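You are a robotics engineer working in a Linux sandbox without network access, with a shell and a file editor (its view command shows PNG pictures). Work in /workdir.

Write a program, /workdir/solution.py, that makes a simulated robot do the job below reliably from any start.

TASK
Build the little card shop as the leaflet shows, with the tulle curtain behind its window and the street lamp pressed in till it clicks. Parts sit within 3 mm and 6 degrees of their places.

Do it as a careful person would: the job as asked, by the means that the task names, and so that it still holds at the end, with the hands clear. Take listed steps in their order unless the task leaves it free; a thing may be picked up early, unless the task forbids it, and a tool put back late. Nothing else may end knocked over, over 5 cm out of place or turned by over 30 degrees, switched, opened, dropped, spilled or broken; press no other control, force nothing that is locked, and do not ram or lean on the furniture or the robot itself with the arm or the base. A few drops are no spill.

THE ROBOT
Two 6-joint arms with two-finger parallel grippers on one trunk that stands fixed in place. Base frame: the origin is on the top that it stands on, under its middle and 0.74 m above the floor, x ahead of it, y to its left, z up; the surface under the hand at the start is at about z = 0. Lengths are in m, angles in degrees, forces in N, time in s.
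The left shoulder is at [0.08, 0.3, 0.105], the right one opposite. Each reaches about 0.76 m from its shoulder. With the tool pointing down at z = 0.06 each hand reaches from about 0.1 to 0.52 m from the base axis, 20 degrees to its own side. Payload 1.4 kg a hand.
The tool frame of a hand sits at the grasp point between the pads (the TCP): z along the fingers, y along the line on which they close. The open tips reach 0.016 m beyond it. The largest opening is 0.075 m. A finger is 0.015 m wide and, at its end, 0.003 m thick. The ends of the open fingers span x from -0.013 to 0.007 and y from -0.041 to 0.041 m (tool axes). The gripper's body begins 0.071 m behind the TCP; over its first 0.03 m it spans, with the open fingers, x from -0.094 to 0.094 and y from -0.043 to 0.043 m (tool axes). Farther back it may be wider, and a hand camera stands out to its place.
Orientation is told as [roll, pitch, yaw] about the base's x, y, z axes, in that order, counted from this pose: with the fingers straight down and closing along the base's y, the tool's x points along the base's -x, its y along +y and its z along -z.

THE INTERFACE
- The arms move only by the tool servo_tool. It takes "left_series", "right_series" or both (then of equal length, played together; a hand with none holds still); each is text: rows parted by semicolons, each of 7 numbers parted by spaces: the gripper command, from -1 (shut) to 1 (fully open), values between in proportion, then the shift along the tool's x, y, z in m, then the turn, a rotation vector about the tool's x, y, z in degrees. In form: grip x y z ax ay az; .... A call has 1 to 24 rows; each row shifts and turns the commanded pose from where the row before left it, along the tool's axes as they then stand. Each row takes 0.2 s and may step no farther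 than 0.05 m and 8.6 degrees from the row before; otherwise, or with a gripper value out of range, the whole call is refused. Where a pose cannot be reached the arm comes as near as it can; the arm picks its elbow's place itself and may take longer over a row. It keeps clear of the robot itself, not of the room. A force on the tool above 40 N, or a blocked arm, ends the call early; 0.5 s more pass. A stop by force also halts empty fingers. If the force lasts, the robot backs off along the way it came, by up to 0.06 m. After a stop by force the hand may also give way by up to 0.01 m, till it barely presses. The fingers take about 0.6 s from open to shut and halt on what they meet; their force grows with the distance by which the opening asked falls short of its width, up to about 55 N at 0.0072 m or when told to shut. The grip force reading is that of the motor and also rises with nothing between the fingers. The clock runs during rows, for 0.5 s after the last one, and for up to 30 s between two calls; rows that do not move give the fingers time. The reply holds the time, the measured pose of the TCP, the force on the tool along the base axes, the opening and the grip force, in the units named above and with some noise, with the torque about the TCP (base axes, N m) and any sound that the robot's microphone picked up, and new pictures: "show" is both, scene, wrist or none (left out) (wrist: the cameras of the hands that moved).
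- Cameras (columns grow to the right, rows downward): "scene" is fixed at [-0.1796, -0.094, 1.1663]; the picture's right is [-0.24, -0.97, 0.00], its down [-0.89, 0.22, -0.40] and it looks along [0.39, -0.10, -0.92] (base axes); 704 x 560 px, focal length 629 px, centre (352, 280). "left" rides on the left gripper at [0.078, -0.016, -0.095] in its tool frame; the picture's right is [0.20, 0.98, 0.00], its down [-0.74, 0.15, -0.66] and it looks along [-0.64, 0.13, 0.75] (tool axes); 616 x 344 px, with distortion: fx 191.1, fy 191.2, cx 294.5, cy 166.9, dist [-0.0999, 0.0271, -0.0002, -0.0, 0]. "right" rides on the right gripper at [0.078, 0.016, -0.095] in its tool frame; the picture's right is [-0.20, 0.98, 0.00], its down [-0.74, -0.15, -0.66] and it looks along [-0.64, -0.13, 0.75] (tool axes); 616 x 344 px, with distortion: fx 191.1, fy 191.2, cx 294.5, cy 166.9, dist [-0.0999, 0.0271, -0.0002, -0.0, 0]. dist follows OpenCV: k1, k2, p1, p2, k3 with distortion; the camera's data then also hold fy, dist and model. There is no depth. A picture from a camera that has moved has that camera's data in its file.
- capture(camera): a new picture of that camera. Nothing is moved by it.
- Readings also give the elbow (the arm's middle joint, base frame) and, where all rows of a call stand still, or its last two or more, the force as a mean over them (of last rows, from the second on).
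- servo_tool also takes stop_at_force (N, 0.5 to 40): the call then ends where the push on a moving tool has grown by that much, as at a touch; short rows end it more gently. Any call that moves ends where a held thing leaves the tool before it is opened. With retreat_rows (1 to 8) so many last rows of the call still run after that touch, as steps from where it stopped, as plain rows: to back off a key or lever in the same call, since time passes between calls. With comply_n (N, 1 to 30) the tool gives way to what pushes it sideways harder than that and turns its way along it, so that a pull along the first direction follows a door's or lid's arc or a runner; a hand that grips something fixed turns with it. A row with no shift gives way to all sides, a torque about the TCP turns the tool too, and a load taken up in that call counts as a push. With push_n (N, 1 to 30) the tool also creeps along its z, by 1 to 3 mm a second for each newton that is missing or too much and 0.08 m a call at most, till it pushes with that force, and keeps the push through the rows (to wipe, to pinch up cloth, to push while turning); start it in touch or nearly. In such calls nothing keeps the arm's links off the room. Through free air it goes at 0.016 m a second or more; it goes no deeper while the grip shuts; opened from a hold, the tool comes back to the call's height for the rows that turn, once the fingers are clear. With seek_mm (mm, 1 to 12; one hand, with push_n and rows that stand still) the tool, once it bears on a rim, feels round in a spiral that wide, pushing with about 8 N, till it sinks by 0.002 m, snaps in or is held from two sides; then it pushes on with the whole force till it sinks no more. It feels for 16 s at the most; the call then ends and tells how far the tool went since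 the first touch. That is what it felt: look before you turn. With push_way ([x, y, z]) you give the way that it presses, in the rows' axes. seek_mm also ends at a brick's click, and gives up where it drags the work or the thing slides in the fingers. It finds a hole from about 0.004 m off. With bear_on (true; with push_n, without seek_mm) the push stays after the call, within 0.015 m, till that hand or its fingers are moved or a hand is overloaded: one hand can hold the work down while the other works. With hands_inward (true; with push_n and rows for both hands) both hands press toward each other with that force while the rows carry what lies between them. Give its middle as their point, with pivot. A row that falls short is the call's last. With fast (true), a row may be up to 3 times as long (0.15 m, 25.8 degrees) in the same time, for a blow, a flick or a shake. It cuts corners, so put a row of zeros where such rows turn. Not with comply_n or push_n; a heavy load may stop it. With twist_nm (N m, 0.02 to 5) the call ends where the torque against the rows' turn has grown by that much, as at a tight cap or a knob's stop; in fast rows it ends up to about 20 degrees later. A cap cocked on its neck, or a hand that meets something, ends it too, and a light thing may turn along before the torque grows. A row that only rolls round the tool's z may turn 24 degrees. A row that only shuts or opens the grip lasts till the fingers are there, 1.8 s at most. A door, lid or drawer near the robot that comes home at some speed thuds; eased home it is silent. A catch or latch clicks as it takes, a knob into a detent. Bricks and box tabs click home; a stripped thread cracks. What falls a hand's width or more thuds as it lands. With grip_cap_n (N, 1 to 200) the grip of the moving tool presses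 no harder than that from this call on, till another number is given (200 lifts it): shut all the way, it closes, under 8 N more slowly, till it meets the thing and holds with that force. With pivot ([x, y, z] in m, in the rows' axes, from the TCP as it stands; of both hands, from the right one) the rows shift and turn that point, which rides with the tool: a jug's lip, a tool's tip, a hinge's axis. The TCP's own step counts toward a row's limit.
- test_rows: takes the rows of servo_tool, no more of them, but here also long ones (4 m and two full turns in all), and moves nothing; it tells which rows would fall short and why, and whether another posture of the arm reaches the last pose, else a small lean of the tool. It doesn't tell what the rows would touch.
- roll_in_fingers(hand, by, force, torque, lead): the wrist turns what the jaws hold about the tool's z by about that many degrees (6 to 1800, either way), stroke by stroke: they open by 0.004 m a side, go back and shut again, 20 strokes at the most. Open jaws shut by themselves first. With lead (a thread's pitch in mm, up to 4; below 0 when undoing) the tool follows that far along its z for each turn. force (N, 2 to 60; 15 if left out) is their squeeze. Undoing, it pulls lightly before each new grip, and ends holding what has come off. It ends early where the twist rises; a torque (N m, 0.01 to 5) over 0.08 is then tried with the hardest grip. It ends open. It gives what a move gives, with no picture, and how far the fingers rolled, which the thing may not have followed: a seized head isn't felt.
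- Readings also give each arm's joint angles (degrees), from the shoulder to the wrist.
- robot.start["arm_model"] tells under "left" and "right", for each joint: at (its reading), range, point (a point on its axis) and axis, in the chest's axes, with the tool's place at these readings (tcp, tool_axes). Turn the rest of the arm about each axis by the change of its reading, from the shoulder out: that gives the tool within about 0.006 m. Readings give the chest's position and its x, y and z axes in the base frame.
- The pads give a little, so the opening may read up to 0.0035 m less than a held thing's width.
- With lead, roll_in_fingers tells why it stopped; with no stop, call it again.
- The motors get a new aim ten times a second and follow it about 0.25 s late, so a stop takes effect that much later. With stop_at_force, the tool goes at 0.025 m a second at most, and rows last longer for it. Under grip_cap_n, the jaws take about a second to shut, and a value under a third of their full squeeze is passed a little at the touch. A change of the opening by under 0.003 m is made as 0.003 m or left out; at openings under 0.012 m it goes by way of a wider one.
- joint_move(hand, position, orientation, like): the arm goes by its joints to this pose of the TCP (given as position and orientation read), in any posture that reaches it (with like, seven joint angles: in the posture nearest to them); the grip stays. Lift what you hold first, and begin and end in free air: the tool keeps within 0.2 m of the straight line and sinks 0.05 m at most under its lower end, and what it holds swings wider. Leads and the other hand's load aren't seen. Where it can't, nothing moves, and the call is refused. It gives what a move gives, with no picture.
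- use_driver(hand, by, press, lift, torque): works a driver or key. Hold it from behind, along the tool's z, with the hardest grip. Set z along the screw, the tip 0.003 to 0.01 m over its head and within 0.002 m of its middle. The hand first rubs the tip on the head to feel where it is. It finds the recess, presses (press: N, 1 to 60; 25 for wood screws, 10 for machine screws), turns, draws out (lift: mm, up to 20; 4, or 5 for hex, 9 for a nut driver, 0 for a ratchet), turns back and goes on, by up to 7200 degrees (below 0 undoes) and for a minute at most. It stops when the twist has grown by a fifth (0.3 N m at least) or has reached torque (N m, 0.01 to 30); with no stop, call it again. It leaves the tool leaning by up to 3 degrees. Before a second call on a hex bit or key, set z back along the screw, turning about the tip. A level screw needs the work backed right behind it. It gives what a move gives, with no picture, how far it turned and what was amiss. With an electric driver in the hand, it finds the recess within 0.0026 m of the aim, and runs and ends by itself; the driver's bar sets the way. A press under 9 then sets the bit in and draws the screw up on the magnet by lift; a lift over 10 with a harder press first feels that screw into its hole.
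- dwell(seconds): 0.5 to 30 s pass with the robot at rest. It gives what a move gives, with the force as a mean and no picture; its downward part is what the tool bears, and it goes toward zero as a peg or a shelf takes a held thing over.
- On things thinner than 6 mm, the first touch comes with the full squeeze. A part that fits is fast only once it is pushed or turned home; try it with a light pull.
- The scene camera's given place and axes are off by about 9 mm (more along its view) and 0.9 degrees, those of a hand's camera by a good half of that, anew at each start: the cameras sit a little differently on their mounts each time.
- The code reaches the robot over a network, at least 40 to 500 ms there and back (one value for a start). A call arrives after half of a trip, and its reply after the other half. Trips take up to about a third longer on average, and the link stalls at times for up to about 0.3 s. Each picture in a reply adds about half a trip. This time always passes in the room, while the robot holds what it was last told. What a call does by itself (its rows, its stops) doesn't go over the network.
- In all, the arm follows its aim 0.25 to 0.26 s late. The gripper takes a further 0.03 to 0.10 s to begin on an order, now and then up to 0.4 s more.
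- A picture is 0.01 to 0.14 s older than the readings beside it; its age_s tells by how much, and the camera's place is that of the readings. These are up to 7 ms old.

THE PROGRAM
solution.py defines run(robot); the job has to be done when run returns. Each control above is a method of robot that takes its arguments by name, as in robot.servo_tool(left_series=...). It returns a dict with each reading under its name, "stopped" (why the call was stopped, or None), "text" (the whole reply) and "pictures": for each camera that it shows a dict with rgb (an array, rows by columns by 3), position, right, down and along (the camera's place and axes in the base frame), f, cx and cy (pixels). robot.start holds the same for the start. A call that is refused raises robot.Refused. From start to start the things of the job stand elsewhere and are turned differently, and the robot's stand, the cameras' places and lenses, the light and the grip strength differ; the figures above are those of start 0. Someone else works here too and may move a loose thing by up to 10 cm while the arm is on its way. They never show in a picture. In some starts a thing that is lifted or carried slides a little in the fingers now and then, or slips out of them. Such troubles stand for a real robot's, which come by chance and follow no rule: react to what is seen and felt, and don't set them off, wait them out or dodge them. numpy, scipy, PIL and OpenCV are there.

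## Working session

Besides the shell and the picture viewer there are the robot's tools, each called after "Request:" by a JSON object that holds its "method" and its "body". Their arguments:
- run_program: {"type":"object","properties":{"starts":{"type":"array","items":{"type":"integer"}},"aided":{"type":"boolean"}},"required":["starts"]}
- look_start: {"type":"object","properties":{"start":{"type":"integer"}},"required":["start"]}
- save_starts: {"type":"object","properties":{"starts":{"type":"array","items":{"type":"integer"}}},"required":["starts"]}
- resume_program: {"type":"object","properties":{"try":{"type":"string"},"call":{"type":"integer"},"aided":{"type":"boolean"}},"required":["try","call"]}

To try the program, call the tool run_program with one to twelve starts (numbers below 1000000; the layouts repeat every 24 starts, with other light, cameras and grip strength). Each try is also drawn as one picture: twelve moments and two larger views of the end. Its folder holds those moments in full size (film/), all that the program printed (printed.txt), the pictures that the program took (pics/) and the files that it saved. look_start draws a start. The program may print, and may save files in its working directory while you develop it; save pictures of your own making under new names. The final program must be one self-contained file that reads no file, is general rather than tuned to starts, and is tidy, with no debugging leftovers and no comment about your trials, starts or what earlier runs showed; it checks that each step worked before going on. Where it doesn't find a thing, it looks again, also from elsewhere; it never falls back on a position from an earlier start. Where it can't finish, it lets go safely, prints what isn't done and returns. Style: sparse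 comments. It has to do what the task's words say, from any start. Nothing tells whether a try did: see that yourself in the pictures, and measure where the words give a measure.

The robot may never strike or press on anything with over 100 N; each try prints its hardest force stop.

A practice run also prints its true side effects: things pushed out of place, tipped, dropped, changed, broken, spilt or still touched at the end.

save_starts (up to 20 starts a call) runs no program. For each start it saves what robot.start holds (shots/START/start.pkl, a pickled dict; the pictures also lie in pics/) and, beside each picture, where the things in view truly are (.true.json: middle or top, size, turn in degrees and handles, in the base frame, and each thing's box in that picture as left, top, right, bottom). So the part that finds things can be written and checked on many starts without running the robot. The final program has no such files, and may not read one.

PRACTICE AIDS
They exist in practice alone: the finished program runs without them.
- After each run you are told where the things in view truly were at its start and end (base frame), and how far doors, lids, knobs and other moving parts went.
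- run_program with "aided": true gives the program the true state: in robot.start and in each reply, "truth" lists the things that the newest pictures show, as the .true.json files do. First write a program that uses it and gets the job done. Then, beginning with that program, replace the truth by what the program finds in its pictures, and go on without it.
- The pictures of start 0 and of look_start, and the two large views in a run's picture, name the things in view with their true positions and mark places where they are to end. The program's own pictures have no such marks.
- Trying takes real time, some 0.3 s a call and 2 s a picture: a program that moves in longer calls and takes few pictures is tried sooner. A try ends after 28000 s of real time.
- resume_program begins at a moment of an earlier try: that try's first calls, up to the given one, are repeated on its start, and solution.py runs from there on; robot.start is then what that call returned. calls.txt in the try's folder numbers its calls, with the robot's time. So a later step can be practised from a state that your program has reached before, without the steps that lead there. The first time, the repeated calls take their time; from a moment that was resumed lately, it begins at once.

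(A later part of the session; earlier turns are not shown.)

```bash
cd /workdir && cat dev/hook.py dev/x6.py dev/sum.py dev/resume.py dev/ed.py dev/rl.py; cat dev/x8.py
```

```text
# ================================================================ dev
import pickle, time
np.set_printoptions(precision=2, suppress=True, linewidth=170)
LOG = []; TAG = ['']; TRUTH = {}
NAMES = {'counter': 'little shop counter', 'dress form': 'little dress form', 'lamp': 'little street lamp', 'roof': 'lattice roof',
         'chimney': 'brick chimney', 'left pot': 'little rose pot', 'right pot': 'little rose pot', 'curtain': 'tulle curtain',
         'rear wall': 'striped rear wall', 'left wall': 'short side wall', 'right wall': 'short side wall', 'gate': 'arched gate',
         'front wall': 'shop front wall', 'sign': 'roof sign', 'plinth': 'shop plinth'}
B = [None]


def note_truth(r):
    d = {}
    for t in r.get('truth') or []:
        T = shift(t['centre'][0] * 1000, t['centre'][1] * 1000, t['foot_top_z'][0] * 1000) @ turn('z', t['yaw'])
        if not any(np.linalg.norm(T - U) < 3 for U, _ in d.get(t['name'], [])):
            d.setdefault(t['name'], []).append((T, t))
    TRUTH.update(d)
    return d


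def _look(self):
    r = self.robot.capture(camera='right'); p = dict(r['pictures']['right']); note_truth(r); b = B[0]
    v = View(p, self.gap, self.model); v.index = len(LOG)
    p.update(tag=TAG[0], gap=self.gap / 1000, truth=r.get('truth'), q=self.q, aim=self.aim, model=self.model.values,
             things={t.name: (t.pose, t.local if t is b.load else None) for t in [b.plinth, b.rack] + b.parts if t.local is not None and (t.base is not b.rack or b.rack.local is not None)}, n=COUNT[0], site=b.site.pose if b.load else None, shown=getattr(b, 'shown', None))
    LOG.append(p)
    return v
Arm.look = _look


def save():
    pickle.dump(LOG, open('log.pkl', 'wb'))


def true_in_plinth(name, near=None):
    P = TRUTH['shop plinth'][0][0]
    l = [(vector(inv(P) @ T)[[0, 1, 2, 5]], t['tilt']) for T, t in TRUTH.get(NAMES[name], [])]
    return l if near is None or not l else min(l, key=lambda x: np.linalg.norm(x[0][:2] - near[:2, 3]))


def extra(r):
    return [l[:230] for l in r['text'].split('\n') if not l.startswith(('left', 'chest', 'right_', 't:', 'truth', 'right joints'))]


CALLS = []; STATES = {}; RESUME = None; COUNT = [0]


class Spy:
    def __init__(self, robot): self._r = robot
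    def __getattr__(self, k):
        f = getattr(self._r, k)
        if k not in ('servo_tool', 'capture', 'joint_move', 'dwell', 'test_rows'): return f
        def g(**kw):
            COUNT[0] += 1
            r = f(**kw)
            if k not in ('capture', 'test_rows'):
                CALLS.append(dict(n=COUNT[0], kind=k, tag=TAG[0], t=r['t'], force=r['right_ft_force'], torque=r['right_wrist_torque'], gap=r['right_finger_gap'], extra=extra(r), stopped=r['stopped'],
                                  joints=r['right_joint angles'], opts={a: v for a, v in kw.items() if a != 'right_series'}))
                if r['stopped'] or CALLS[-1]['extra']: print('   !! call', COUNT[0], r['stopped'], CALLS[-1]['extra'])
            return r
        return g


_send = Arm.send
def _send2(self, path, **o):
    _send(self, path, **o); CALLS[-1].update(aim=self.aim.copy(), q=self.q.copy(), sag=self.sag.copy())
Arm.send = _send2


def snapshot(b):
    a = b.arm
    STATES[COUNT[0]] = pickle.loads(pickle.dumps(dict(n=COUNT[0], tag=TAG[0], model=a.model.values, arm={k: getattr(a, k) for k in ('aim', 'sag', 'opening', 'in_step')}, load=b.load and b.load.name,
        b={k: v for k, v in vars(b).items() if k in ('shown', 'grip', 'margin')}, imprint=vars(b.imprint) if b.load else None, flags={t.name: (t.seated, t.dropped) for t in b.parts}, truth=TRUTH,
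        things={t.name: ('arm' if t.base is a else t.base and t.base.name, t.local) for t in [b.plinth, b.rack] + b.parts},
        site=b.load and (b.site.host and b.site.host.name, b.site.mouth, b.site.depth, b.site.attitude))))
    return COUNT[0]


def restore(b, S):
    a = b.arm; a.model = Kinematics(S['model']); vars(a).update(S['arm']); vars(b).update(S['b']); COUNT[0] = S['n']; TRUTH.update(S['truth'])
    by = {t.name: t for t in [b.plinth, b.rack] + b.parts}; by['arm'] = a; by[None] = None
    for n, (base, local) in S['things'].items(): by[n].base, by[n].local = by[base], local
    if S['site']: b.site = Site(by[S['site'][0]], *S['site'][1:])
    b.load = by[S['load']]
    for n, f in S['flags'].items(): by[n].seated, by[n].dropped = f
    if b.load: b.imprint = Imprint.__new__(Imprint); vars(b.imprint).update(S['imprint'])


def save():
    pickle.dump(LOG, open('log.pkl', 'wb')); pickle.dump((CALLS, STATES), open('calls.pkl', 'wb'))

import builtins
def print(*a): builtins.print(*a, file=OUT, flush=True)

def wrap_print(name, show, cls=Builder, before=False):
    f = getattr(cls, name)
    def g(self, *a, **k):
        if before: show(self, *a)
        r = f(self, *a, **k)
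        if not before: show(self, *a)
        return r
    setattr(cls, name, g)
def rel(b): return vector(inv(b.site.pose) @ b.load.pose)
def F(b): return b.arm.reply['right_ft_force']
def truth_of(b, part):
    if not TRUTH or 'shop plinth' not in TRUTH: return ''
    want = inv(b.plinth.pose) @ part.pose; t = true_in_plinth(part.name, want)
    return 'TRUE %s tilt %s' % (t[0] - vector(want)[[0, 1, 2, 5]], t[1]) if len(t) else ''
def show_load(b, v):
    d = getattr(b.imprint, 'dbg', None); b.imprint.dbg = None
    if d and d[1] > d[0] + .04: print('   load', len(LOG) - 1, '%.2f %.2f' % d[:2], d[2], 'SLID' if d[1] >= d[0] + .1 else '')
wrap_print('lower', lambda b, h: print('   lower %.0f' % h, rel(b), 'F', F(b)))
wrap_print('wedge', lambda b: print('   wedge', rel(b), 'F', F(b)))
wrap_print('check_load', show_load)
wrap_print('track_plinth', lambda b, v: print('   plinth', vector(b.plinth.pose)[[0, 1, 2, 5]], np.array(v.dbg).round(2)))
wrap_print('locate', lambda b, t, *a: print('   locate', t.name, len(LOG) - 1, '%.2f' % b.support, vector(t.pose)[[0, 1, 2, 5]]))
wrap_print('search', lambda b, t, *a: print('   search', t.name, '%.2f %.2f' % b.found, '' if t.local is None else 'tilt %.0f' % tilt_of(t.pose)))
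wrap_print('press', lambda a, p, f: print('   press', f, rel(B[0]), 'F', F(B[0])), Arm)
wrap_print('pick', lambda b, p, g: print('==', p.name, 'cost %.1f' % b.cost, 'tilt %.0f' % np.degrees(np.arcsin(g[2, 0])), g[:3, 3], 'to', np.round(b.site.mouth), 'pic', len(LOG), 'call', COUNT[0]), before=True)
wrap_print('pick', lambda b, p, g: print('   gap %.1f force %.0f' % (b.arm.gap, b.arm.reply['right_grip_force']), 'call', snapshot(b)))
wrap_print('take', lambda b, p, g: print('   take', vector(b.shown @ g), vector(p.local @ g)))
wrap_print('enter', lambda b: snapshot(b))
wrap_print('examine', lambda b, p: print(' examine', p.name, '%.2f' % b.seen[0], b.seen[1].round(1), truth_of(b, p)))
wrap_print('click_in', lambda b: (b.arm.look(), print(' clicked', truth_of(b, b.load))))
wrap_print('install', lambda b, p: (TAG.__setitem__(0, p.name), setattr(b, 'failed', []), snapshot(b)), before=True)
wrap_print('survey', lambda b: TAG.__setitem__(0, 'survey'), before=True)


def run(robot):
    global OUT; OUT = open('dev.txt', 'w')
    robot = Spy(robot); b = B[0] = Builder(robot); arm = b.arm; out = []
    try:
        if RESUME:
            restore(b, RESUME); b.survey = lambda: None; done = [p for p in b.parts if p.seated]; inst = b.install
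            b.install = lambda p: done.remove(p) if p in done else None if done else inst(p)
        b.build(); print('DONE', arm.reply['t'])
    except (Trouble, robot.Refused) as e:
        print('TROUBLE', e); arm.look()
    except Exception:
        import traceback; print('CRASH', traceback.format_exc())
    finally:
        save(); OUT.close()
import sys,glob,re
for f in sorted(glob.glob('/workdir/runs/%03d_start*/dev.txt'%int(sys.argv[1]))):
    if len(sys.argv)>2 and f.split('start')[1].split('/')[0] not in sys.argv[2:]: continue
    t=open(f).read();out=[];last=None
    for l in t.split('\n'):
        if l.startswith('=='): name=l[3:].split(' cost')[0];tries=0;cur=len(out);out.append('')
        if re.match(r'   lower (-2|75|-4|2) ',l):
            tries+=1
            if tries>2: out[cur]='%s x%d'%(name,tries)
        if 'SLID' in l: out.append('slid '+name+l[l.index('['):-5].replace('  ',' '))
        m=re.match(r' (examine|clicked) ?(.*?) ?([\d.]+ \[.*?\])? ?TRUE \[(.*)\] tilt (\d+)',l)
        if m:
            v=[float(x) for x in m[4].split()]
            if max(map(abs,v[:2]))>2.4 or abs(v[2])>1.6 or int(m[5])>4: out.append('BAD %s %s t%s'%(m[2] or 'lamp',[round(x,1) for x in v[:3]],m[5]))
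        if l and not l.startswith((' ','==')) and l!=last: out.append(l[:110]);last=l
    print(f.split('/')[3][4:],' | '.join(o for o in out if o))
"""usage: resume.py RUN CALL -> dev/_state.py"""
import sys,pickle,glob,base64
C,S=pickle.load(open(glob.glob(f'/workdir/runs/{sys.argv[1]}*/calls.pkl')[0],'rb'))
print(sorted(S))
open('/workdir/dev/_state.py','w').write('\nimport base64\nRESUME = pickle.loads(base64.b64decode(%r))\n'%base64.b64encode(pickle.dumps(S[int(sys.argv[2])])))
def sub(p, old, new):
    p='/workdir/'+p;s=open(p).read(); assert s.count(old)==1, (p, old[:60], s.count(old)); open(p,'w').write(s.replace(old,new))
def between(p, a, b, new):
    p='/workdir/'+p;s=open(p).read(); i=s.index(a); j=s.index(b, i) if b else len(s); open(p,'w').write(s[:i]+new+s[j:])
from lib import *
def rn(run):
    a=run.strip('/').split('_');return glob.glob('/workdir/runs/%03d_*%s'%(int(a[0]),'start'+a[1].replace('start','') if len(a)>1 else ''))[0].split('/')[-1]
def load(run):
    L=pickle.load(open(f'/workdir/runs/{rn(run)}/log.pkl','rb'))
    class Lazy(dict):
        def __missing__(s,i):
            p=L[i];v=View(p,p['gap']*1000,Kinematics(p['model']));v.p=p;s[i]=v;return v
    return L,Lazy()
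def calls(run): return pickle.load(open(f'/workdir/runs/{rn(run)}/calls.pkl','rb'))[0]
_pl=Thing('plinth',PLINTH);KIT={p.name:p for p in kit(_pl,Thing('rack',RACK))};SH={n:p.shape for n,p in KIT.items()};SH.update(plinth=PLINTH,rack=RACK)
def scr(v,*but): return [v.fingers]+[(SH[n],T) for n,(T,_) in v.p['things'].items() if n not in but]
def whole(v,names,S=2.9):
    pts=[]
    for n,col in zip(names,[(0,255,0),(255,0,255),(0,255,255),(255,255,0)]*4):
        T=v.p['things'][n][0];p,_=v.outline(SH[n],T,scr(v,n));pts.append((v.pixel(apply(inv(v.camera)@T,p)),col))
    return zoom(v,np.array([[0,0],[615,343]]),S=S,pad=0,pts=pts)
NAMES = {'counter': 'little shop counter', 'dress form': 'little dress form', 'lamp': 'little street lamp', 'roof': 'lattice roof',
         'chimney': 'brick chimney', 'left pot': 'little rose pot', 'right pot': 'little rose pot', 'curtain': 'tulle curtain',
         'rear wall': 'striped rear wall', 'left wall': 'short side wall', 'right wall': 'short side wall', 'gate': 'arched gate',
         'front wall': 'shop front wall', 'sign': 'roof sign', 'plinth': 'shop plinth'}
def tr(p,name): return [t for t in p['truth'] or [] if t['name']==NAMES[name]]
def true_centre(p,name):
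    """true centre of the held part in my world, by way of the plinth"""
    P=tr(p,'plinth');t=tr(p,name)
    if not P or not t: return None
    t=max(t,key=lambda t:t['centre'][2]);P=P[0];Pt=shift(P['centre'][0]*1000,P['centre'][1]*1000,0)@turn('z',P['yaw'])
    return apply(p['things']['plinth'][0]@inv(Pt),[np.array(t['centre'])*1000])[0]
def episodes(L):
    out={}
    for i,p in enumerate(L):
        if p['tag'] in KIT: out.setdefault(p['tag'],[]).append(i)
    return out
def true_local(L,V,name,idx):
    """true centre in the hand frame"""
    c=[apply(inv(V[i].hand),[true_centre(L[i],name)])[0] for i in idx if L[i]['things'][name][1] is not None and i>=idx[0]+5 and true_centre(L[i],name) is not None]
    return np.mean(c,0) if c else None
SURVEYS=['020_start%d/'%s for s in (1,2,3,4,9,11,14,16,18,21,22,23)]
def survey(run):
    """views re-placed with the calibrated model, and true poses in my world"""
    L=pickle.load(open(glob.glob(f'/workdir/runs/{run}log.pkl')[0],'rb'));m=Kinematics(L[19]['model'])
    V=[View(p,p['gap']*1000,m) for p in L[:19]];T={}
    for p in L[:20]:
        for t in p['truth'] or []:
            U=shift(t['centre'][0]*1000,t['centre'][1]*1000,t['foot_top_z'][0]*1000)@turn('z',t['yaw'])
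            l=T.setdefault(t['name'],[]);k=[i for i,W in enumerate(l) if np.linalg.norm(W-U)<3]
            if not k: l.append(U)
    P=L[19]['things']['plinth'][0];Q=T['shop plinth'][-1]
    a=np.angle(complex(*(P[:2,3]-BASE[:2]))/complex(*(Q[:2,3]-BASE[:2])),deg=True);A=shift(*BASE)@turn('z',a)@shift(*-BASE);A=P@inv(Q)
    out={n:[A@U for U in T.get(NAMES[n],[])] for n in NAMES}
    out['rack']=[A@level(T['shop front wall'][0],0)@shift(0,-56)];out['plinth']=[P]
    return V,out,m

import builtins
def print(*a): builtins.print(*a, file=OUT, flush=True)
def save(): pickle.dump((CALLS, STATES), open('calls.pkl', 'wb'))
def tl(b, name):
    b.arm.look(); LOG.clear(); t = true_in_plinth(name, np.eye(4)); home = {'curtain': -8, 'gate': -39}[name]
    return '%+3d(y%+.1f yaw%+.0f)' % (t[1], t[0][1] - home, wrap(t[0][3] * 2) / 2)

def twist(b, angle):
    arm = b.arm; T = b.load.pose
    goal = shift(*T[:3, 3]) @ turn('z', angle - wrap(2 * (yaw_of(T) - yaw_of(b.site.pose))) / 2) @ shift(*-T[:3, 3]) @ T
    arm.go([b.carry_to(U) for U in straight(T, goal, 2)], free=False)

def bump(b, speed):
    arm = b.arm; arm.opening = 26
    for side in (0, 180):
        H = b.plinth.pose @ shift(-72, 62, 108) @ turn('z', side) @ DOWN
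        if arm.model.room(arm.model.joints(H)) > 4: break
    way = b.way_down(H, H[:3, 3]); b.travel(way[0]); b.track_plinth(arm.look())
    H = b.plinth.pose @ shift(-72, 62, 108) @ turn('z', side) @ DOWN; arm.go(b.way_down(H, H[:3, 3]))
    for a, c in ((0, 9), (9, -9), (-9, 0)):
        ys = np.linspace(a, c, int(abs(c - a) / speed / .2) + 2)[1:]
        arm.go([b.joints(H @ shift(y=y), H[:3, 3]) for y in ys], free=False)
    b.rise(); b.watch([apply(b.plinth.pose, [(0, -20, 40)])[0]], 170, 240); b.track_plinth(arm.look())

def run(robot):
    global OUT; OUT = open('dev.txt', 'w')
    robot = Spy(robot); b = B[0] = Builder(robot); arm = b.arm
    try:
        b.survey(); cards = [p for p in b.parts if p.shape in (CURTAIN, GATE)]
        k0 = int(abs(robot.start['right_position'][0]) * 1e5)
        for trial in range(5):
            angle, eased = [(0, 1), (3, 1), (3, 0), (5, 1), (5, 2)][(trial + k0) % 5]; line = []
            for part in cards:
                try:
                    if part.base is b.rack:
                        b.fetch(part); part.grasp = None
                    else:
                        g = inv(part.loc); H = part.pose @ g; arm.opening = 36
                        b.travel(b.way_down(H, H[:3, 3])[0]); b.track_plinth(arm.look()); H = part.pose @ g
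                        arm.go(b.way_down(H, H[:3, 3])); arm.fingers(0); arm.ease(); b.site = part.site
                        b.load, b.grip = part, arm.gap; part.base, part.local = arm, inv(arm.pose) @ part.pose; part.local = frame(vector(part.local @ g) * [1, 0, 1, 0, 1, 0]) @ inv(g); b.shown = part.local
                        arm.go(arm.model.joints(straight(arm.pose, shift(z=16) @ arm.pose, 4))); b.rise()
                    b.line_up(); b.enter(); b.push_home(); part.site = b.site
                    if not hasattr(part, 'loc'): part.loc = part.local
                    if eased == 2: arm.ease()
                    if angle: twist(b, angle)
                    r0 = vector(inv(b.site.pose) @ part.pose)
                    if eased: arm.ease(); arm.ease()
                    r = vector(inv(b.site.pose) @ part.pose); t0 = tl(b, part.name)
                    arm.fingers(14); b.load, part.base, part.local = None, b.site.host, b.site.local
                    t1 = tl(b, part.name); b.rise(); t2 = tl(b, part.name)
                    print('  ', part.name, angle, eased, r0[[1, 3, 5]], r[[1, 2, 3, 5]], t0, t1, t2)
                except Trouble as e: print('   trouble', e); raise
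            for speed in (10, 25):
                bump(b, speed); line += [tl(b, p.name) for p in cards]
            print('BUMP', angle, eased, *line)
    except Exception:
        import traceback; print('CRASH', traceback.format_exc())
    finally:
        save(); OUT.close()
```

```bash
cd /workdir && cat src/b_shape.py src/d_view.py src/e_search.py src/f_calib.py; cat dev/lib.py
```

```text
# ---------------------------------------------------------------- shapes

def box(x0, x1, y0, y1, z0, z1):
    return np.array([oblong(x0, x1, y0, y1, z) for z in (z0, z1)])


def oblong(x0, x1, y0, y1, z):
    return np.array([(x0, y0, z), (x1, y0, z), (x1, y1, z), (x0, y1, z)], float)


def circle(r, z, x=0., y=0., sides=24):
    a = np.arange(sides) * 2 * np.pi / sides
    return np.stack([x + r * np.cos(a), y + r * np.sin(a), z + 0 * a], -1)


def lathe(*profile):
    return np.array([circle(r, z) for r, z in profile])


def upright(outline, y):
    return np.array([(x, y, z) for x, z in outline], float)


def panel(outline, thickness=3.):
    return np.array([upright(outline, y) for y in (thickness / 2, -thickness / 2)])


class Shape:
    """Solids lofted through convex rings, and marks (closed outlines) on their faces."""

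    def __init__(self, lofts, marks=(), step=1.5):
        edges, self.pieces, self.lofts, self.marks = [], [], lofts, marks
        for rings in lofts:
            beside = np.roll(rings, -1, 1)
            sides = unit(np.cross(beside[1:] - rings[:-1], rings[1:] - beside[:-1]))
            axis = unit(np.cross(rings[0] - rings[0].mean(0), beside[0] - rings[0]).sum(0))
            cap = np.tile(axis, (1, rings.shape[1], 1))
            faces = np.concatenate([-cap, sides, cap])
            edges.append(np.concatenate([rings, beside, faces[:-1], faces[1:]], -1))
            edges.append(np.concatenate([rings[:-1], rings[1:], np.roll(sides, 1, 1), sides], -1))
            for low, high, n in zip(rings, rings[1:], sides):
                if (high[0] - low[0]) @ axis > .01:
                    n, corners = np.vstack([n, -axis, axis]), np.vstack([low, high])
                    middle = corners.mean(0)
                    self.pieces.append((n, (corners @ n.T).max(0), middle,
                                        np.linalg.norm(corners - middle, axis=1).max()))
        for outline, normal in marks:
            n = np.tile(normal, (len(outline), 1))
            edges.append(np.hstack([outline, np.roll(outline, -1, 0), n, n]))
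        marked = sum(len(outline) for outline, _ in marks)
        a, b, n1, n2 = np.split(np.vstack([e.reshape(-1, 12) for e in edges]), 4, 1)
        sharp = ((n1 * n2).sum(1) < .8) | (np.arange(len(a)) >= len(a) - marked)
        length = np.linalg.norm(b - a, axis=1)
        count = np.ceil(length / step).astype(int)
        k = np.repeat(np.arange(len(a)), count)
        t = np.concatenate([(np.arange(c) + .5) / max(c, 1) for c in count])
        self.points = a[k] + (b - a)[k] * t[:, None]
        self.along = (b - a)[k] / count[k, None]
        self.normals, self.sharp = np.stack([n1[k], n2[k]]), sharp[k]
        self.corners = np.vstack([rings.reshape(-1, 3) for rings in lofts])
        self.low, self.high = self.corners.min(0), self.corners.max(0)
        solid = np.vstack([self.corners, self.points[k < len(a) - marked]])
        self.hull = solid[np.unique(np.round(solid / 4), axis=0, return_index=True)[1]]

    def depth(self, eye, X, grow):
        """How far along the sight lines from the eye to X the shape is met, as a share of them."""
        ray = X - eye
        length = np.linalg.norm(ray, axis=1)
        ray, met = ray / length[:, None], length.copy()
        for n, d, middle, radius in self.pieces:
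            ahead = np.clip(ray @ (middle - eye), 0, length)
            k = np.flatnonzero(np.linalg.norm(eye + ray * ahead[:, None] - middle, axis=1)
                               < radius + 2 * abs(grow))
            rate = ray[k] @ n.T + 1e-12
            t = (d + grow - n @ eye) / rate
            enter = np.where(rate < 0, t, 0).max(1)
            met[k] = np.where(enter < np.minimum(np.where(rate > 0, t, 1e9).min(1), met[k]), enter, met[k])
        return met / length

    def hides(self, eye, X, grow):
        return self.depth(eye, X, grow) < 1

    def distance(self, X, limit=30.):
        out = np.full(X.shape[:-1], limit)
        near = ((X > self.low - limit) & (X < self.high + limit)).all(-1)
        if near.any():
            X = X[near].T
            out[near] = np.min([(n @ X - d[:, None]).max(0) for n, d, _, _ in self.pieces], 0)
        return np.minimum(out, limit)


def joined(placed):
    """One shape from (shape, pose) pairs."""
    if len(placed) == 1:
        return placed[0][0]
    return Shape([apply(T, rings) for shape, T in placed for rings in shape.lofts],
                 [(apply(T, outline), T[:3, :3] @ n) for shape, T in placed for outline, n in shape.marks], step=3)


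def separation(shape, poses, obstacles):
    """Least distance between a shape at each of the poses and the (shape, pose) obstacles."""
    out = np.full(len(poses), 30.)
    for other, T in obstacles:
        local = inv(T) @ poses
        corners = apply(local, shape.corners)
        k = ((corners.max(1) > other.low - 30) & (corners.min(1) < other.high + 30)).all(1)
        if k.any():
            out[k] = np.min([out[k], other.distance(apply(local[k], shape.hull)).min(1),
                             shape.distance(apply(inv(local[k]), other.hull)).min(1)], 0)
    return out


# ---------------------------------------------------------------- pictures

def sample(image, uv):
    flat = uv.reshape(-1, 2).astype(np.float32)
    rows = np.pad(flat, ((0, 1024 - len(flat) % 1024), (0, 0))).reshape(-1, 1024, 2)
    out = cv2.remap(image, rows, None, cv2.INTER_LINEAR, borderMode=cv2.BORDER_REPLICATE)
    return out.reshape((-1,) + image.shape[2:])[:len(flat)].reshape(uv.shape[:-1] + image.shape[2:])


class View:
    """One picture of the hand camera."""

    def __init__(self, picture, gap, model):
        self.rgb = picture['rgb'].astype(np.float32)
        self.grey = self.rgb.mean(2)
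        self.light = (self.rgb / 255) ** 2.2
        self.focal = np.array([picture['f'], picture.get('fy', picture['f'])])
        self.centre = np.array([picture['cx'], picture['cy']])
        self.dist = np.asarray(picture.get('dist', np.zeros(5)))
        told = shift(*np.asarray(picture['position']) * 1000)
        told[:3, :3] = np.transpose([picture['right'], picture['down'], picture['along']])
        self.q = MOTORS.joints(frame(vector(told)) @ inv(MOUNT))
        self.gap, self.board, self.tints, self.fields = gap, None, None, {}
        self.place(model)

    def place(self, model):
        self.hand = model.pose(self.q)
        self.camera = self.hand @ model.mount
        self.fingers = hand_shape(round(self.gap)), self.hand

    def warp(self, xy):
        k1, k2, p1, p2, k3 = self.dist
        x, y = xy[..., 0], xy[..., 1]
        r = np.minimum(x * x + y * y, 6)
        gain = 1 + r * (k1 + r * (k2 + r * k3))
        return np.stack([x * gain + 2 * p1 * x * y + p2 * (r + 2 * x * x),
                         y * gain + 2 * p2 * x * y + p1 * (r + 2 * y * y)], -1)

    def pixel(self, X):
        """Pixels of points in the camera's frame."""
        xy = np.clip(X[..., :2] / np.maximum(X[..., 2:], 1e-3), -9, 9)
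        return np.where(X[..., 2:] > 5, self.warp(xy) * self.focal + self.centre, -99)

    def ray(self, uv):
        xy = seen = (uv - self.centre) / self.focal
        for _ in range(15):
            xy = xy + .8 * (seen - self.warp(xy))
        return np.concatenate([xy, np.ones_like(xy[..., :1])], -1)

    def inside(self, uv, border=3):
        return ((uv > border) & (uv < np.array(self.grey.shape[::-1]) - 1 - border)).all(-1)

    def on_plane(self, uv, z):
        d = self.ray(uv) @ self.camera[:3, :3].T
        return self.camera[:3, 3] + d * (z - self.camera[2, 3]) / np.minimum(d[..., 2:], -1e-3)

    def hidden(self, X, screens, grow=1.):
        """Which of the world points X lie behind one of the (shape, pose) screens."""
        out = np.zeros(len(X), bool)
        for shape, T in screens:
            local = apply(inv(T), np.vstack([self.camera[:3, 3], X]))
            out |= shape.hides(local[0], local[1:], grow)
        return out

    def outline(self, shape, T, screens=()):
        """Points on the edges of a shape that can be seen from here, and their directions."""
        eye = (inv(T) @ self.camera)[:3, 3]
        front = ((eye - shape.points) * shape.normals).sum(-1) > 0
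        k = np.flatnonzero((front[0] != front[1]) | (front[0] & shape.sharp))
        k = k[self.inside(self.pixel(apply(inv(self.camera) @ T, shape.points[k])))]
        k = k[~shape.hides(eye, shape.points[k], -.1)]
        k = k[~self.hidden(apply(T, shape.points[k]), screens)]
        return shape.points[k], shape.along[k]

    def project_edges(self, T, points, along):
        """Pixel, normal and length in the picture of each piece of edge."""
        T = inv(self.camera) @ T
        uv = self.pixel(apply(T, points))
        way = self.pixel(apply(T, points + along)) - uv
        return uv, unit(way[..., ::-1] * [1, -1]), np.linalg.norm(way, axis=-1)

    def edge_field(self, blur):
        """Each pixel's edge as a vector at twice its angle, of length 1 on a clear edge's crest."""
        if blur not in self.fields:
            gy, gx = np.gradient(cv2.GaussianBlur(self.light ** .4, (0, 0), blur), axis=(0, 1))
            crest = cv2.dilate((gx * gx + gy * gy).sum(2), np.ones((2 * round(2 * blur) + 1,) * 2))
            field = np.dstack([(gx * gx - gy * gy).sum(2), 2 * (gx * gy).sum(2)])
            self.fields[blur] = field / (crest + (.025 / blur) ** 2)[..., None]
        return self.fields[blur]

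    def find_edges(self, uv, normal, reach):
        """Offset along each normal of the likeliest edge, and its contrast from 0 to 1."""
        steps = np.arange(-reach - 1.5, reach + 1.6, .5)
        line = uv[:, None] + normal[:, None] * steps[:, None]
        side = normal[:, None, ::-1] * [.7, -.7]
        light = sum(sample(self.light, line + k * side) for k in (-1, 0, 1)) / 3
        light = (light[:, :-2] + 2 * light[:, 1:-1] + light[:, 2:]) / 4
        scale = (light.mean(1, keepdims=True) + .01) ** .6
        slope = np.linalg.norm((light[:, 2:] - light[:, :-2]) / scale, axis=2)
        a, b, c, at = slope[:, :-2], slope[:, 1:-1], slope[:, 2:], steps[3:-3]
        contrast = np.where((b >= a) & (b > c), b * b / (b * b + .12 ** 2), 0)
        best = (contrast * np.exp(-(at / reach) ** 2)).argmax(1)
        a, b, c, contrast = (x[np.arange(len(uv)), best] for x in (a, b, c, contrast))
        return at[best] + .25 * np.clip((c - a) / (2 * b - a - c + 1e-9), -1, 1), contrast


def score_poses(shape, T, poses, sights, blur=.7):
    """How well a shape's outline, as it shows at T, lies on edges at each of the poses near T."""
    score, total = np.zeros(len(poses)), 5.
    for view, carrier, screens in sights:
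        points, along = view.outline(shape, carrier @ T, screens)
        k = slice(None, None, len(points) // 150 + 1)
        uv, normal, length = view.project_edges(carrier @ poses, points[k], along[k] * k.step)
        (a, b), (x, y) = np.moveaxis(sample(view.edge_field(blur), uv), -1, 0), np.moveaxis(normal, -1, 0)
        length = np.median(length, 0)
        score += (a * (x * x - y * y) + 2 * b * x * y).clip(-.2) @ length
        total += length.sum()
    return score / total


def align(shape, T, sights, prior, spread, reaches=(4, 2.5, 1.5), about=np.eye(4)):
    """Fits a shape's pose to edges in pictures.

    Each sight is (view, carrier, screens), with the shape at carrier @ T. The fit is drawn
    toward the pose prior by the spread of the six coordinates of the shape's frame about.
    Gives the pose and the share of the outline that lies on an edge.
    """
    nudges, support = frame(.05 * np.eye(6)), 0.
    for reach in reaches:
        rows = []
        for view, carrier, screens in sights:
            points, along = view.outline(shape, carrier @ T, screens)
            if len(points):
                uv, normal, length = view.project_edges(carrier @ T, points, along)
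                moved = view.pixel(apply(inv(view.camera) @ carrier @ T @ nudges, points))
                rows.append(np.c_[((moved - uv) * normal).sum(-1).T / .05,
                                  np.transpose(view.find_edges(uv, normal, reach)), length])
        if not rows:
            return T, 0.
        rows = np.vstack(rows)
        J, (offset, contrast, length) = rows[:, :6], rows[:, 6:].T
        off = vector(inv(prior @ about) @ T @ about)
        P = (vector(inv(prior @ about) @ T @ nudges @ about) - off).T / .05 / np.reshape(spread, (6, 1))
        step = np.zeros(6)
        for scale in np.array([1, .6, .4, .3, .3]) * reach:
            weight = contrast * length / (1 + ((offset - J @ step) / scale) ** 2) ** 2
            step = np.linalg.solve(J.T * weight @ J + P.T @ P, J.T * weight @ offset - P.T @ (off / spread))
        T = T @ frame(step)
        support = (contrast * (np.abs(offset - J @ step) < .7)) @ length / (length.sum() + 5)
    return T, support


def fit(shape, T, sights, ranges, spread, blur=.7, about=np.eye(4)):
    """Tries all offsets from T that the six ranges make in the frame about, and aligns the best."""
    poses = T @ about @ frame(grid(*ranges)) @ inv(about)
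    best = poses[score_poses(shape, T, poses, sights, blur).argmax()]
    return align(shape, best, sights, T, spread, (2 + 1.5 * blur, 2, 1.5), about)


class Imprint:
    """The edges that a part shows in the hand, as points in the tool's frame."""

    def __init__(self, view, shape, local, screens):
        field = view.edge_field(.7)
        uv = np.argwhere(np.linalg.norm(field, axis=2) > .45)[:, ::-1]
        uv = uv[view.inside(uv)]
        camera = inv(view.hand @ local) @ view.camera
        share = shape.depth(camera[:3, 3], apply(camera, view.ray(uv) * 400), .6)
        X = apply(view.camera, view.ray(uv) * 400 * share[:, None])
        k = np.flatnonzero(share < 1)
        k = k[~view.hidden(X[k], screens, 1.5)]
        k = k[::len(k) // 400 + 1]
        self.points, self.edges = apply(inv(view.hand), X[k]), field[uv[k, 1], uv[k, 0]]

    def follow(self, view, screens):
        """The part's motion in the tool's frame: it slides mostly downward, and turns between the pads."""
        k = ~view.hidden(apply(view.hand, self.points), screens, 3)
        down = unit(-view.hand[2, :3] * [1, 0, 1])
        ways = np.array([np.cross([0, 1, 0], down), down, (0, 0, 0)])

        def score(slides, blur):
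            motions = shift(*(slides @ ways).T) @ turn('y', slides[:, 2])
            seen = sample(view.edge_field(blur), view.pixel(apply(inv(view.camera) @ view.hand @ motions, self.points[k])))
            match = (seen * self.edges[k]).sum((1, 2)) / ((self.edges[k] ** 2).sum() + 25)
            return match - np.linalg.norm(slides * [.012, .004, .004], axis=1), motions
        if k.sum() < 30:
            return EYE
        slides = grid(span(4, 1), range(-3, 13), span(8, 1))
        slides = slides[score(slides, 1.)[0].argmax()] + grid(*[span(1, .25)] * 3)
        (scores, motions), (still, _) = score(slides, .7), score(np.zeros((1, 3)), .7)
        self.dbg = still[0], scores.max(), slides[scores.argmax()]
        if scores.max() < still[0] + .1:
            return EYE
        self.points = apply(motions[scores.argmax()], self.points)
        return motions[scores.argmax()]


# ---------------------------------------------------------------- searching the table

CELL = 3
TABLE = grid(range(-180, 480, CELL), range(-900, 90, CELL), [0]).reshape(220, 330, 3)


def tints(view):
    """Each pixel's shade, redness and blueness against the bare table; NaN on the hand itself."""
    hand = np.zeros(view.grey.shape, np.uint8)
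    for rings in view.fingers[0].lofts:
        for piece in zip(rings, rings[1:]):
            X = apply(inv(view.camera) @ view.hand, np.linspace(*piece, 6).reshape(-1, 3))
            if X[:, 2].min() > 5:
                cv2.fillConvexPoly(hand, cv2.convexHull(view.pixel(X).astype(np.int32)), 1)
    hand = cv2.dilate(hand, np.ones((9, 9))) > 0
    colour = np.where(hand[..., None], np.nan, np.log(view.rgb + 10))
    uv = view.pixel(apply(inv(view.camera), TABLE[60:210:4, 80:280:4].reshape(-1, 3)))
    mat = sample(colour, uv[view.inside(uv)])
    mat = mat[mat[:, 0] - mat[:, 2] > .12]
    if len(mat) < 20:
        return colour * np.nan
    mat = np.median(mat[mat[:, 1] >= np.median(mat[:, 1]) - .3], 0)
    return (colour - mat) @ np.float32([[0, 1, 0], [1, -1, -1], [0, 0, 1]])


def likeness(views, X, colour):
    """How well, from 0 to 1, the pictures agree that the points X have a colour."""
    votes, total = 0., .5
    for view in views:
        if view.tints is None:
            view.tints = tints(view)
        local = apply(inv(view.camera), X.reshape(-1, 3))
        uv = view.pixel(local)
        k = view.inside(uv)
        vote = np.full(len(uv), np.nan)
        vote[k] = np.exp(-(((sample(view.tints, uv[k]) - colour[:3]) / colour[3:]) ** 2).sum(1) / 4)
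        weight = np.isfinite(vote) / (1 + (np.linalg.norm(local, axis=1) / 400) ** 4)
        votes, total = votes + np.nan_to_num(vote) * weight, total + weight
    return (votes / total).reshape(X.shape[:-1]).astype(np.float32)


def colour_peaks(paint, views, yaws, allowed, count):
    """The likeliest poses on the table for a thing with coloured points, and their scores."""
    maps = {}
    scores = np.zeros((len(yaws),) + TABLE.shape[:2], np.float32)
    for point, colour in paint:
        key = round(point[2]), colour
        if key not in maps:
            maps[key] = np.log(likeness(views, TABLE + [0, 0, point[2]], colour) + .08)
        for score, (x, y, _) in zip(scores, apply(turn('z', yaws), [point])[:, 0] / CELL):
            score += cv2.warpAffine(maps[key], np.float32([[1, 0, -y], [0, 1, -x]]), score.shape[::-1],
                                    borderValue=-2.5)
    best, peaks = np.exp(scores.max(0) / len(paint)) * allowed, []
    for _ in range(count):
        i, j = np.unravel_index(best.argmax(), best.shape)
        peaks.append((best[i, j], shift(*TABLE[i, j]) @ turn('z', yaws[scores[:, i, j].argmax()])))
        best[np.linalg.norm(TABLE - TABLE[i, j], axis=2) < 25] = 0
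    return peaks


# ---------------------------------------------------------------- calibration

JOINT_PLAY = np.array([.12, .04, .04, .04, .05, .06])
USUAL = np.r_[np.zeros(14), -.9]
SPREAD = np.array([.01, 1, 1, 2.5, 2.5, 2.5, 3, 3, 10, .5, .5, .5, 1, .3, .5])


def floor_covariance(view, model):
    """How far the plinth as seen may lie from where the joint readings put it."""
    J = model.jacobian(view.q, model.mount @ view.board[0]) * JOINT_PLAY
    return view.board[1] + J @ J.T + np.diag([.2, .2, .2, .03, .03, .03]) ** 2


def calibrate(model, views):
    """Fits the arm to pictures of the plinth at rest; also gives each picture's misfit."""
    q, seen = np.array([v.q for v in views]), np.array([v.board[0] for v in views])
    white = np.linalg.inv(np.linalg.cholesky([floor_covariance(v, model) for v in views]))
    start = level(model.pose(q[-1]) @ model.mount @ seen[-1], 0)

    def misfit(x):
        arm = Kinematics(x[:15])
        plinth = start @ shift(*x[15:17]) @ turn('z', x[17])
        return (white @ vector(inv(arm.pose(q) @ arm.mount @ seen) @ plinth)[..., None]).ravel()
    x = least_squares(lambda x: np.r_[misfit(x), (x[:15] - USUAL) / SPREAD],
                      np.r_[model.values, 0, 0, 0], loss='soft_l1', f_scale=2).x
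    return Kinematics(x[:15]), np.sqrt((misfit(x).reshape(-1, 6) ** 2).mean(1))
import sys,pickle,glob,time
sys.path.insert(0,'/workdir/dev')
for _f in sorted(glob.glob('/workdir/src/[a-y]_*.py')): exec(compile(open(_f).read(),_f,'exec'))
np.set_printoptions(precision=2,suppress=True,linewidth=190)
from sheet import sheet
def zoom(v,uv,S=5,pad=15,size=None,pts=(),gam=.75,flip=True):
    lo=np.floor(uv.min(0)-pad).astype(int);hi=np.ceil(uv.max(0)+pad).astype(int)
    if size: c=(lo+hi)/2;S=min(size[0]/(hi[0]-lo[0]),size[1]/(hi[1]-lo[1]));lo=c-np.array(size)/S/2;wh=size
    else: wh=tuple(((hi-lo)*S).astype(int))
    A=np.array([[S,0,-lo[0]*S],[0,S,-lo[1]*S]],float)
    if flip: A=-A;A[:,2]+=np.array(wh)-1
    im=cv2.warpAffine((255*(v.rgb[...,::-1]/255)**gam).astype(np.uint8),A,tuple(int(x) for x in wh),flags=cv2.INTER_CUBIC)
    for P,col in pts:
        for p in P@A[:,:2].T+A[:,2]: cv2.circle(im,tuple((p*16).astype(int).tolist()),12,col,-1,cv2.LINE_AA,4)
    return im
def param_fit(build,x,sig,groups,reaches=(4,2.5,2,1.5,1.5),h=.05):
    """build(x)->Shape ; groups: list of dict(T,prior,spread,sights). joint fit of shape params and poses"""
    x=np.array(x,float)+np.random.default_rng(0).uniform(.002,.01,len(x));x0=x.copy();n=len(x);N=n+6*len(groups);sig=np.array(sig,float)
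    for reach in reaches:
        S=build(x);JJ=[];OO=[]
        dP=[]
        for i in range(n):
            # same sampling for the nudged shape
            S2=build(x+1e-5*np.eye(n)[i]);dP.append((S2.points-S.points)/1e-5 if S2.points.shape==S.points.shape else (S.points-build(x-1e-5*np.eye(n)[i]).points)/1e-5)
        dP=np.array(dP);tree=cKDTree(S.points)
        for g,G in enumerate(groups):
            for view,car,scr in G['sights']:
                T=car@G['T'];p,al=view.outline(S,T,scr)
                if not len(p): continue
                uv,nr,ln=view.project_edges(T,p,al);off,c=view.find_edges(uv,nr,reach);k=tree.query(p)[1];A=inv(view.camera)@T
                J=np.zeros((len(p),N));J[:,:n]=((view.pixel(apply(A,p+h*dP[:,k]))-uv)*nr).sum(-1).T/h
                J[:,n+6*g:n+6*g+6]=((view.pixel(apply(A@frame(h*np.eye(6)),p))-uv)*nr).sum(-1).T/h
                JJ.append(J);OO.append(np.c_[off,c*ln,ln])
        J=np.vstack(JJ);off,w0,ln=np.vstack(OO).T
        s=np.concatenate([sig]+[G['spread'] for G in groups]);d=np.concatenate([x-x0]+[vector(inv(G['prior'])@G['T']) for G in groups]);st=np.zeros(N)
        for sc in np.array([1,.6,.4,.3,.3])*reach:
            w=w0/(1+((off-J@st)/sc)**2)**2;H=J.T*w@J+np.diag(1/s**2);st=np.linalg.solve(H,J.T*w@off-d/s**2)
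        x=x+st[:n]
        for g,G in enumerate(groups): G['T']=G['T']@frame(st[n+6*g:n+6*g+6])
    print('support %.2f'%((w0*(np.abs(off-J@st)<.7)).sum()/ln.sum()),'x',x,'\n   sd',np.sqrt(np.diag(np.linalg.inv(H)))[:n])
    return x
def overlay(view,S,T,scr=(),size=(380,380),pad=8,every=1):
    p,al=view.outline(S,T,scr);uv=view.pixel(apply(inv(view.camera)@T,p))
    if not len(uv): return np.zeros(size[::-1]+(3,),np.uint8)
    return zoom(view,uv,size=size,pad=pad,pts=[(uv[::every],(0,255,0))])
```

```bash
cd /workdir && python dev/sum.py 26; python dev/sum.py 25; python dev/sum.py 24;  ls runs | tail -40
```

```text
start15 curtain x20 | curtain: the plinth is not where it was | BAD curtain [-5.9, 0.1, -0.0] t9 | BAD curtain [-5.9, 0.1, 0.0] t9 | left pot: the plinth is not where it was | lamp x32 | lamp: the plinth is not where it was | slid lamp[ 0.25 -0.75 0.5 ] | lamp: out of reach | TROUBLE the lamp could not be set in
start16 curtain x9 | BAD curtain [0.7, -6.8, 0.0] t11 | right wall x4 | slid right wall[-0.25 3.  -3. ] | BAD curtain [0.9, -6.5, -0.0] t11 | front wall x4 | front wall: no grasp will do | TROUBLE the front wall could not be set in
start2 dress form: no grasp will do | TROUBLE the dress form could not be set in
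start21 left pot: the left pot is not where it was | left pot x5 | right pot: the plinth is not where it was | BAD lamp [0.9, 2.5, 0.9] t0 | BAD curtain [-0.0, 5.5, 0.0] t11 | curtain: no grasp will do | TROUBLE the curtain could not be set in
start23 curtain: no way up for the hand | TROUBLE the curtain could not be set in
start4 dress form: the hand did not get where it was sent | curtain x13 | gate: the rack is not where it was | gate: the hand did not get where it was sent | BAD gate [207.3, -216.8, -2.0] t5 | gate: the gate is not where it was | gate: the hand did not get where it was sent | gate: the gate is nowhere to be seen | gate: the hand did not get where it was sent | TROUBLE the gate could not be set in
start6 counter: the hand did not get where it was sent | BAD curtain [-0.3, -7.5, 0.0] t11 | curtain x4 | BAD curtain [-0.1, 6.1, -0.0] t11 | rear wall: the hand did not get where it was sent | front wall: the hand did not get where it was sent | lamp x96 | slid lamp[ 0.5 -1.25 0.75] | slid lamp[ 0.5  0.25 -2.75] | slid lamp[ 0.75 -1.75 -3. ] | lamp: the plinth is not where it was | slid lamp[ 0.  -0.75 0. ] | slid lamp[ 0.  -0.75 0. ] | TROUBLE the lamp could not be set in
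start9 BAD curtain [-0.7, 6.6, -0.0] t11 | BAD curtain [-0.7, 6.6, 0.0] t11 | right wall: out of reach | TROUBLE the right wall could not be set in
start1 BUMP 0 1 +11(y+6.5 yaw+0)  +1(y-0.7 yaw+1) +11(y+6.5 yaw+0)  +0(y+0.3 yaw+1) | BUMP 3 1 +11(y-6.6 yaw+0)  +0(y-0.7 yaw+2) +11(y+6.5 yaw+0)  +0(y-0.7 yaw+2) | BUMP 3 0  +0(y+0.4 yaw+1)  +1(y-0.7 yaw+1)  +0(y+0.4 yaw+1)  +0(y-0.7 yaw+1) | BUMP 5 1  +0(y-0.4 yaw+0)  +0(y-0.3 yaw+1)  +0(y-0.4 yaw+0)  +0(y-0.3 yaw+1) | BUMP 5 2 +11(y+6.7 yaw+0)  +0(y+0.8 yaw+1) +11(y-6.4 yaw+0)  +0(y+0.8 yaw+1)
start10 BUMP 0 1 +11(y+6.8 yaw+0)  +0(y+0.3 yaw-1) +11(y-5.8 yaw+0)  +0(y-0.3 yaw+0) | CRASH Traceback (most recent call last): | <run_path>.Trouble: it would not go in
start3 CRASH Traceback (most recent call last): | <run_path>.Trouble: it would not go in
start5 CRASH Traceback (most recent call last): | <run_path>.Trouble: no free way for the arm
start7 BUMP 0 1 +11(y+6.5 yaw+0)  +0(y+0.3 yaw+0) +11(y+6.5 yaw+0)  +0(y+0.3 yaw+0) | BUMP 3 1 +11(y+6.5 yaw+0)  +0(y+0.3 yaw+1) +11(y+6.5 yaw+0)  +0(y+0.3 yaw+1) | BUMP 3 0 +11(y-6.6 yaw+0)  +0(y+0.3 yaw+1) +11(y+6.5 yaw+0)  +0(y+0.3 yaw+1) | BUMP 5 1  +0(y+0.5 yaw+1)  +0(y+0.3 yaw+1)  +0(y+0.5 yaw+1)  +0(y-0.7 yaw+1) | BUMP 5 2  +0(y+0.0 yaw+1)  +0(y-0.0 yaw+2)  +0(y+0.0 yaw+1)  +0(y-0.0 yaw+2)
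start8 BUMP 0 1 +11(y-6.3 yaw+0) +11(y-5.2 yaw+0) +11(y-6.3 yaw+0) +11(y-5.2 yaw+0) | BUMP 3 1  +0(y+0.7 yaw+1)  +0(y-0.2 yaw+1)  +0(y+0.7 yaw+1)  +0(y-0.2 yaw+1) | BUMP 3 0 +11(y+6.7 yaw+0)  +0(y-0.2 yaw+1) +11(y+6.7 yaw+0)  +0(y-0.2 yaw+1) | BUMP 5 1  +0(y-0.2 yaw+1)  +0(y+0.2 yaw+1)  +0(y-0.2 yaw+1)  +0(y+0.2 yaw+1) | BUMP 5 2  +0(y+0.3 yaw+1)  +0(y-0.0 yaw+1)  +0(y+0.3 yaw+1)  +0(y-0.0 yaw+1)
020_start2
020_start21
020_start22
020_start23
020_start3
020_start4
020_start9
021_start0
021_start1
021_start7
022_start0
022_start1
022_start10
022_start11
022_start2
022_start3
022_start4
022_start5
022_start6
022_start7
022_start8
022_start9
023_start2
023_start4
023_start6
024_start1
024_start10
024_start3
024_start5
024_start7
024_start8
025_start2
026_start15
026_start16
026_start2
026_start21
026_start23
026_start4
026_start6
026_start9
```

```bash
cd /workdir && ls runs/026_start21 runs/026_start21/film | head -50; cat runs/026_start21/dev.txt | cut -c1-170 | grep -n -A22 '== curtain' | head -60; python dev/sum.py 22; python dev/sum.py 23
```

```text
runs/026_start21:
calls.pkl
calls.txt
dev.txt
film
film.png
log.pkl
pics
printed.txt
solution.py

runs/026_start21/film:
00_0s.png
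01_38s.png
02_91s.png
03_133s.png
04_196s.png
05_281s.png
06_349s.png
07_479s.png
08_659s.png
09_813s.png
10_950s.png
11_1088s.png
39:== curtain cost 0.8 tilt -5 [18.  0. 77.] to [26. -8. 16.] pic 53 call 149
40-   locate rack 53 0.58 [334.65 -74.12  -0.11 -90.02]
41-   locate rack 54 0.56 [334.84 -74.36   0.15 -90.  ]
42-   take [ 0.27 -0.34 -0.35  0.08 -0.36  0.07] [ 1.25  0.   -0.34  0.   -0.34 -0.  ]
43-   gap 2.2 force 58 call 160
44-   plinth [ 335.74 -297.91   -0.02  -29.25] [ 93.   507.38  85.04  82.     6.58]
45-   plinth [ 336.32 -296.52    0.06  -28.99] [ 90.   467.28  80.75  76.     6.27]
46-   plinth [ 336.32 -296.8     0.09  -29.04] [ 92.   456.12  84.88  78.     7.97]
47-   lower -2 [-0.02  0.61 -0.54  0.    0.01  0.05] F [1.1, -0.2, 4.0]
48-   press 6 [ 0.01  0.96 -0.78 -0.    0.11 -0.05] F [-1.0, 0.0, 6.9]
49-   wedge [ 0.18 -0.17 -0.29 -0.44  0.06  2.79] F [-0.6, 1.0, 0.4]
50- examine curtain 0.65 [ 1.2  0.9  0.4 -1.4  0.3  1.6] TRUE [-0.3   0.14 -0.    1.  ] tilt 1
51-== rear wall cost 0.5 tilt -15 [ 0.  0. 66.] to [  0.  62. 101.] pic 63 call 184
52-   locate rack 63 0.45 [334.23 -73.96   0.67 -89.95]
53-   locate rack 64 0.45 [333.84 -73.69   0.53 -89.9 ]
54-   take [-5.39  0.32 -4.47  0.14 -0.42  0.11] [-2.21  0.   -4.45 -0.   -0.42  0.  ]
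55-   gap 1.9 force 58 call 195
56-   plinth [ 335.7  -299.17   -0.19  -28.09] [ 32.   315.93  72.38  31.     6.79]
57-   plinth [ 335.72 -298.99   -0.05  -28.02] [ 46.   359.5   73.36  41.     5.53]
58-   plinth [ 335.85 -298.5     0.12  -27.95] [ 44.   274.15  60.3   40.     4.98]
59-   lower 75 [ 0.14 -0.22 73.49 -0.02 -0.28  0.  ] F [1.6, 0.2, 1.1]
60-   lower -3 [-1.   -0.82  1.13 -0.51  0.51  0.  ] F [0.1, 0.2, 3.3]
61-   press 6 [-0.61 -1.24  0.91 -0.42  0.51  0.08] F [2.9, -0.8, 7.9]
start0 
start1 rear wall x4 | left pot x13 | right pot x3
start10 gate x4 | front wall x3 | lamp x5
start11 rear wall x8 | front wall x14 | front wall: stopped in row 18 (right hand): the force on the tool changed by as much as was asked; the command | left pot: the plinth is not where it was | lamp x8 | roof: the hand did not get where it was sent | roof x28 | roof: it would not go in | roof: the hand did not get where it was sent | TROUBLE the roof could not be set in
start2 dress form: no grasp will do | TROUBLE the dress form could not be set in
start3 lamp x12 | roof: the plinth is not where it was
start4 dress form: the hand did not get where it was sent | TROUBLE the dress form could not be set in
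start5 lamp x6 | chimney x4
start6 counter: the hand did not get where it was sent | TROUBLE the counter could not be set in
start7 sign: stopped in row 10 (right hand): the held thing left the tool; the commanded pose is now the measured one | sign: the sign is nowhere to be seen | TROUBLE the sign could not be set in
start8 left pot x3 | right pot x3 | lamp x21 | lamp: it would not go in
start9 counter: stopped in row 8 (right hand): the held thing left the tool; the commanded pose is now the measured o | counter: the counter is nowhere to be seen | TROUBLE the counter could not be set in
```

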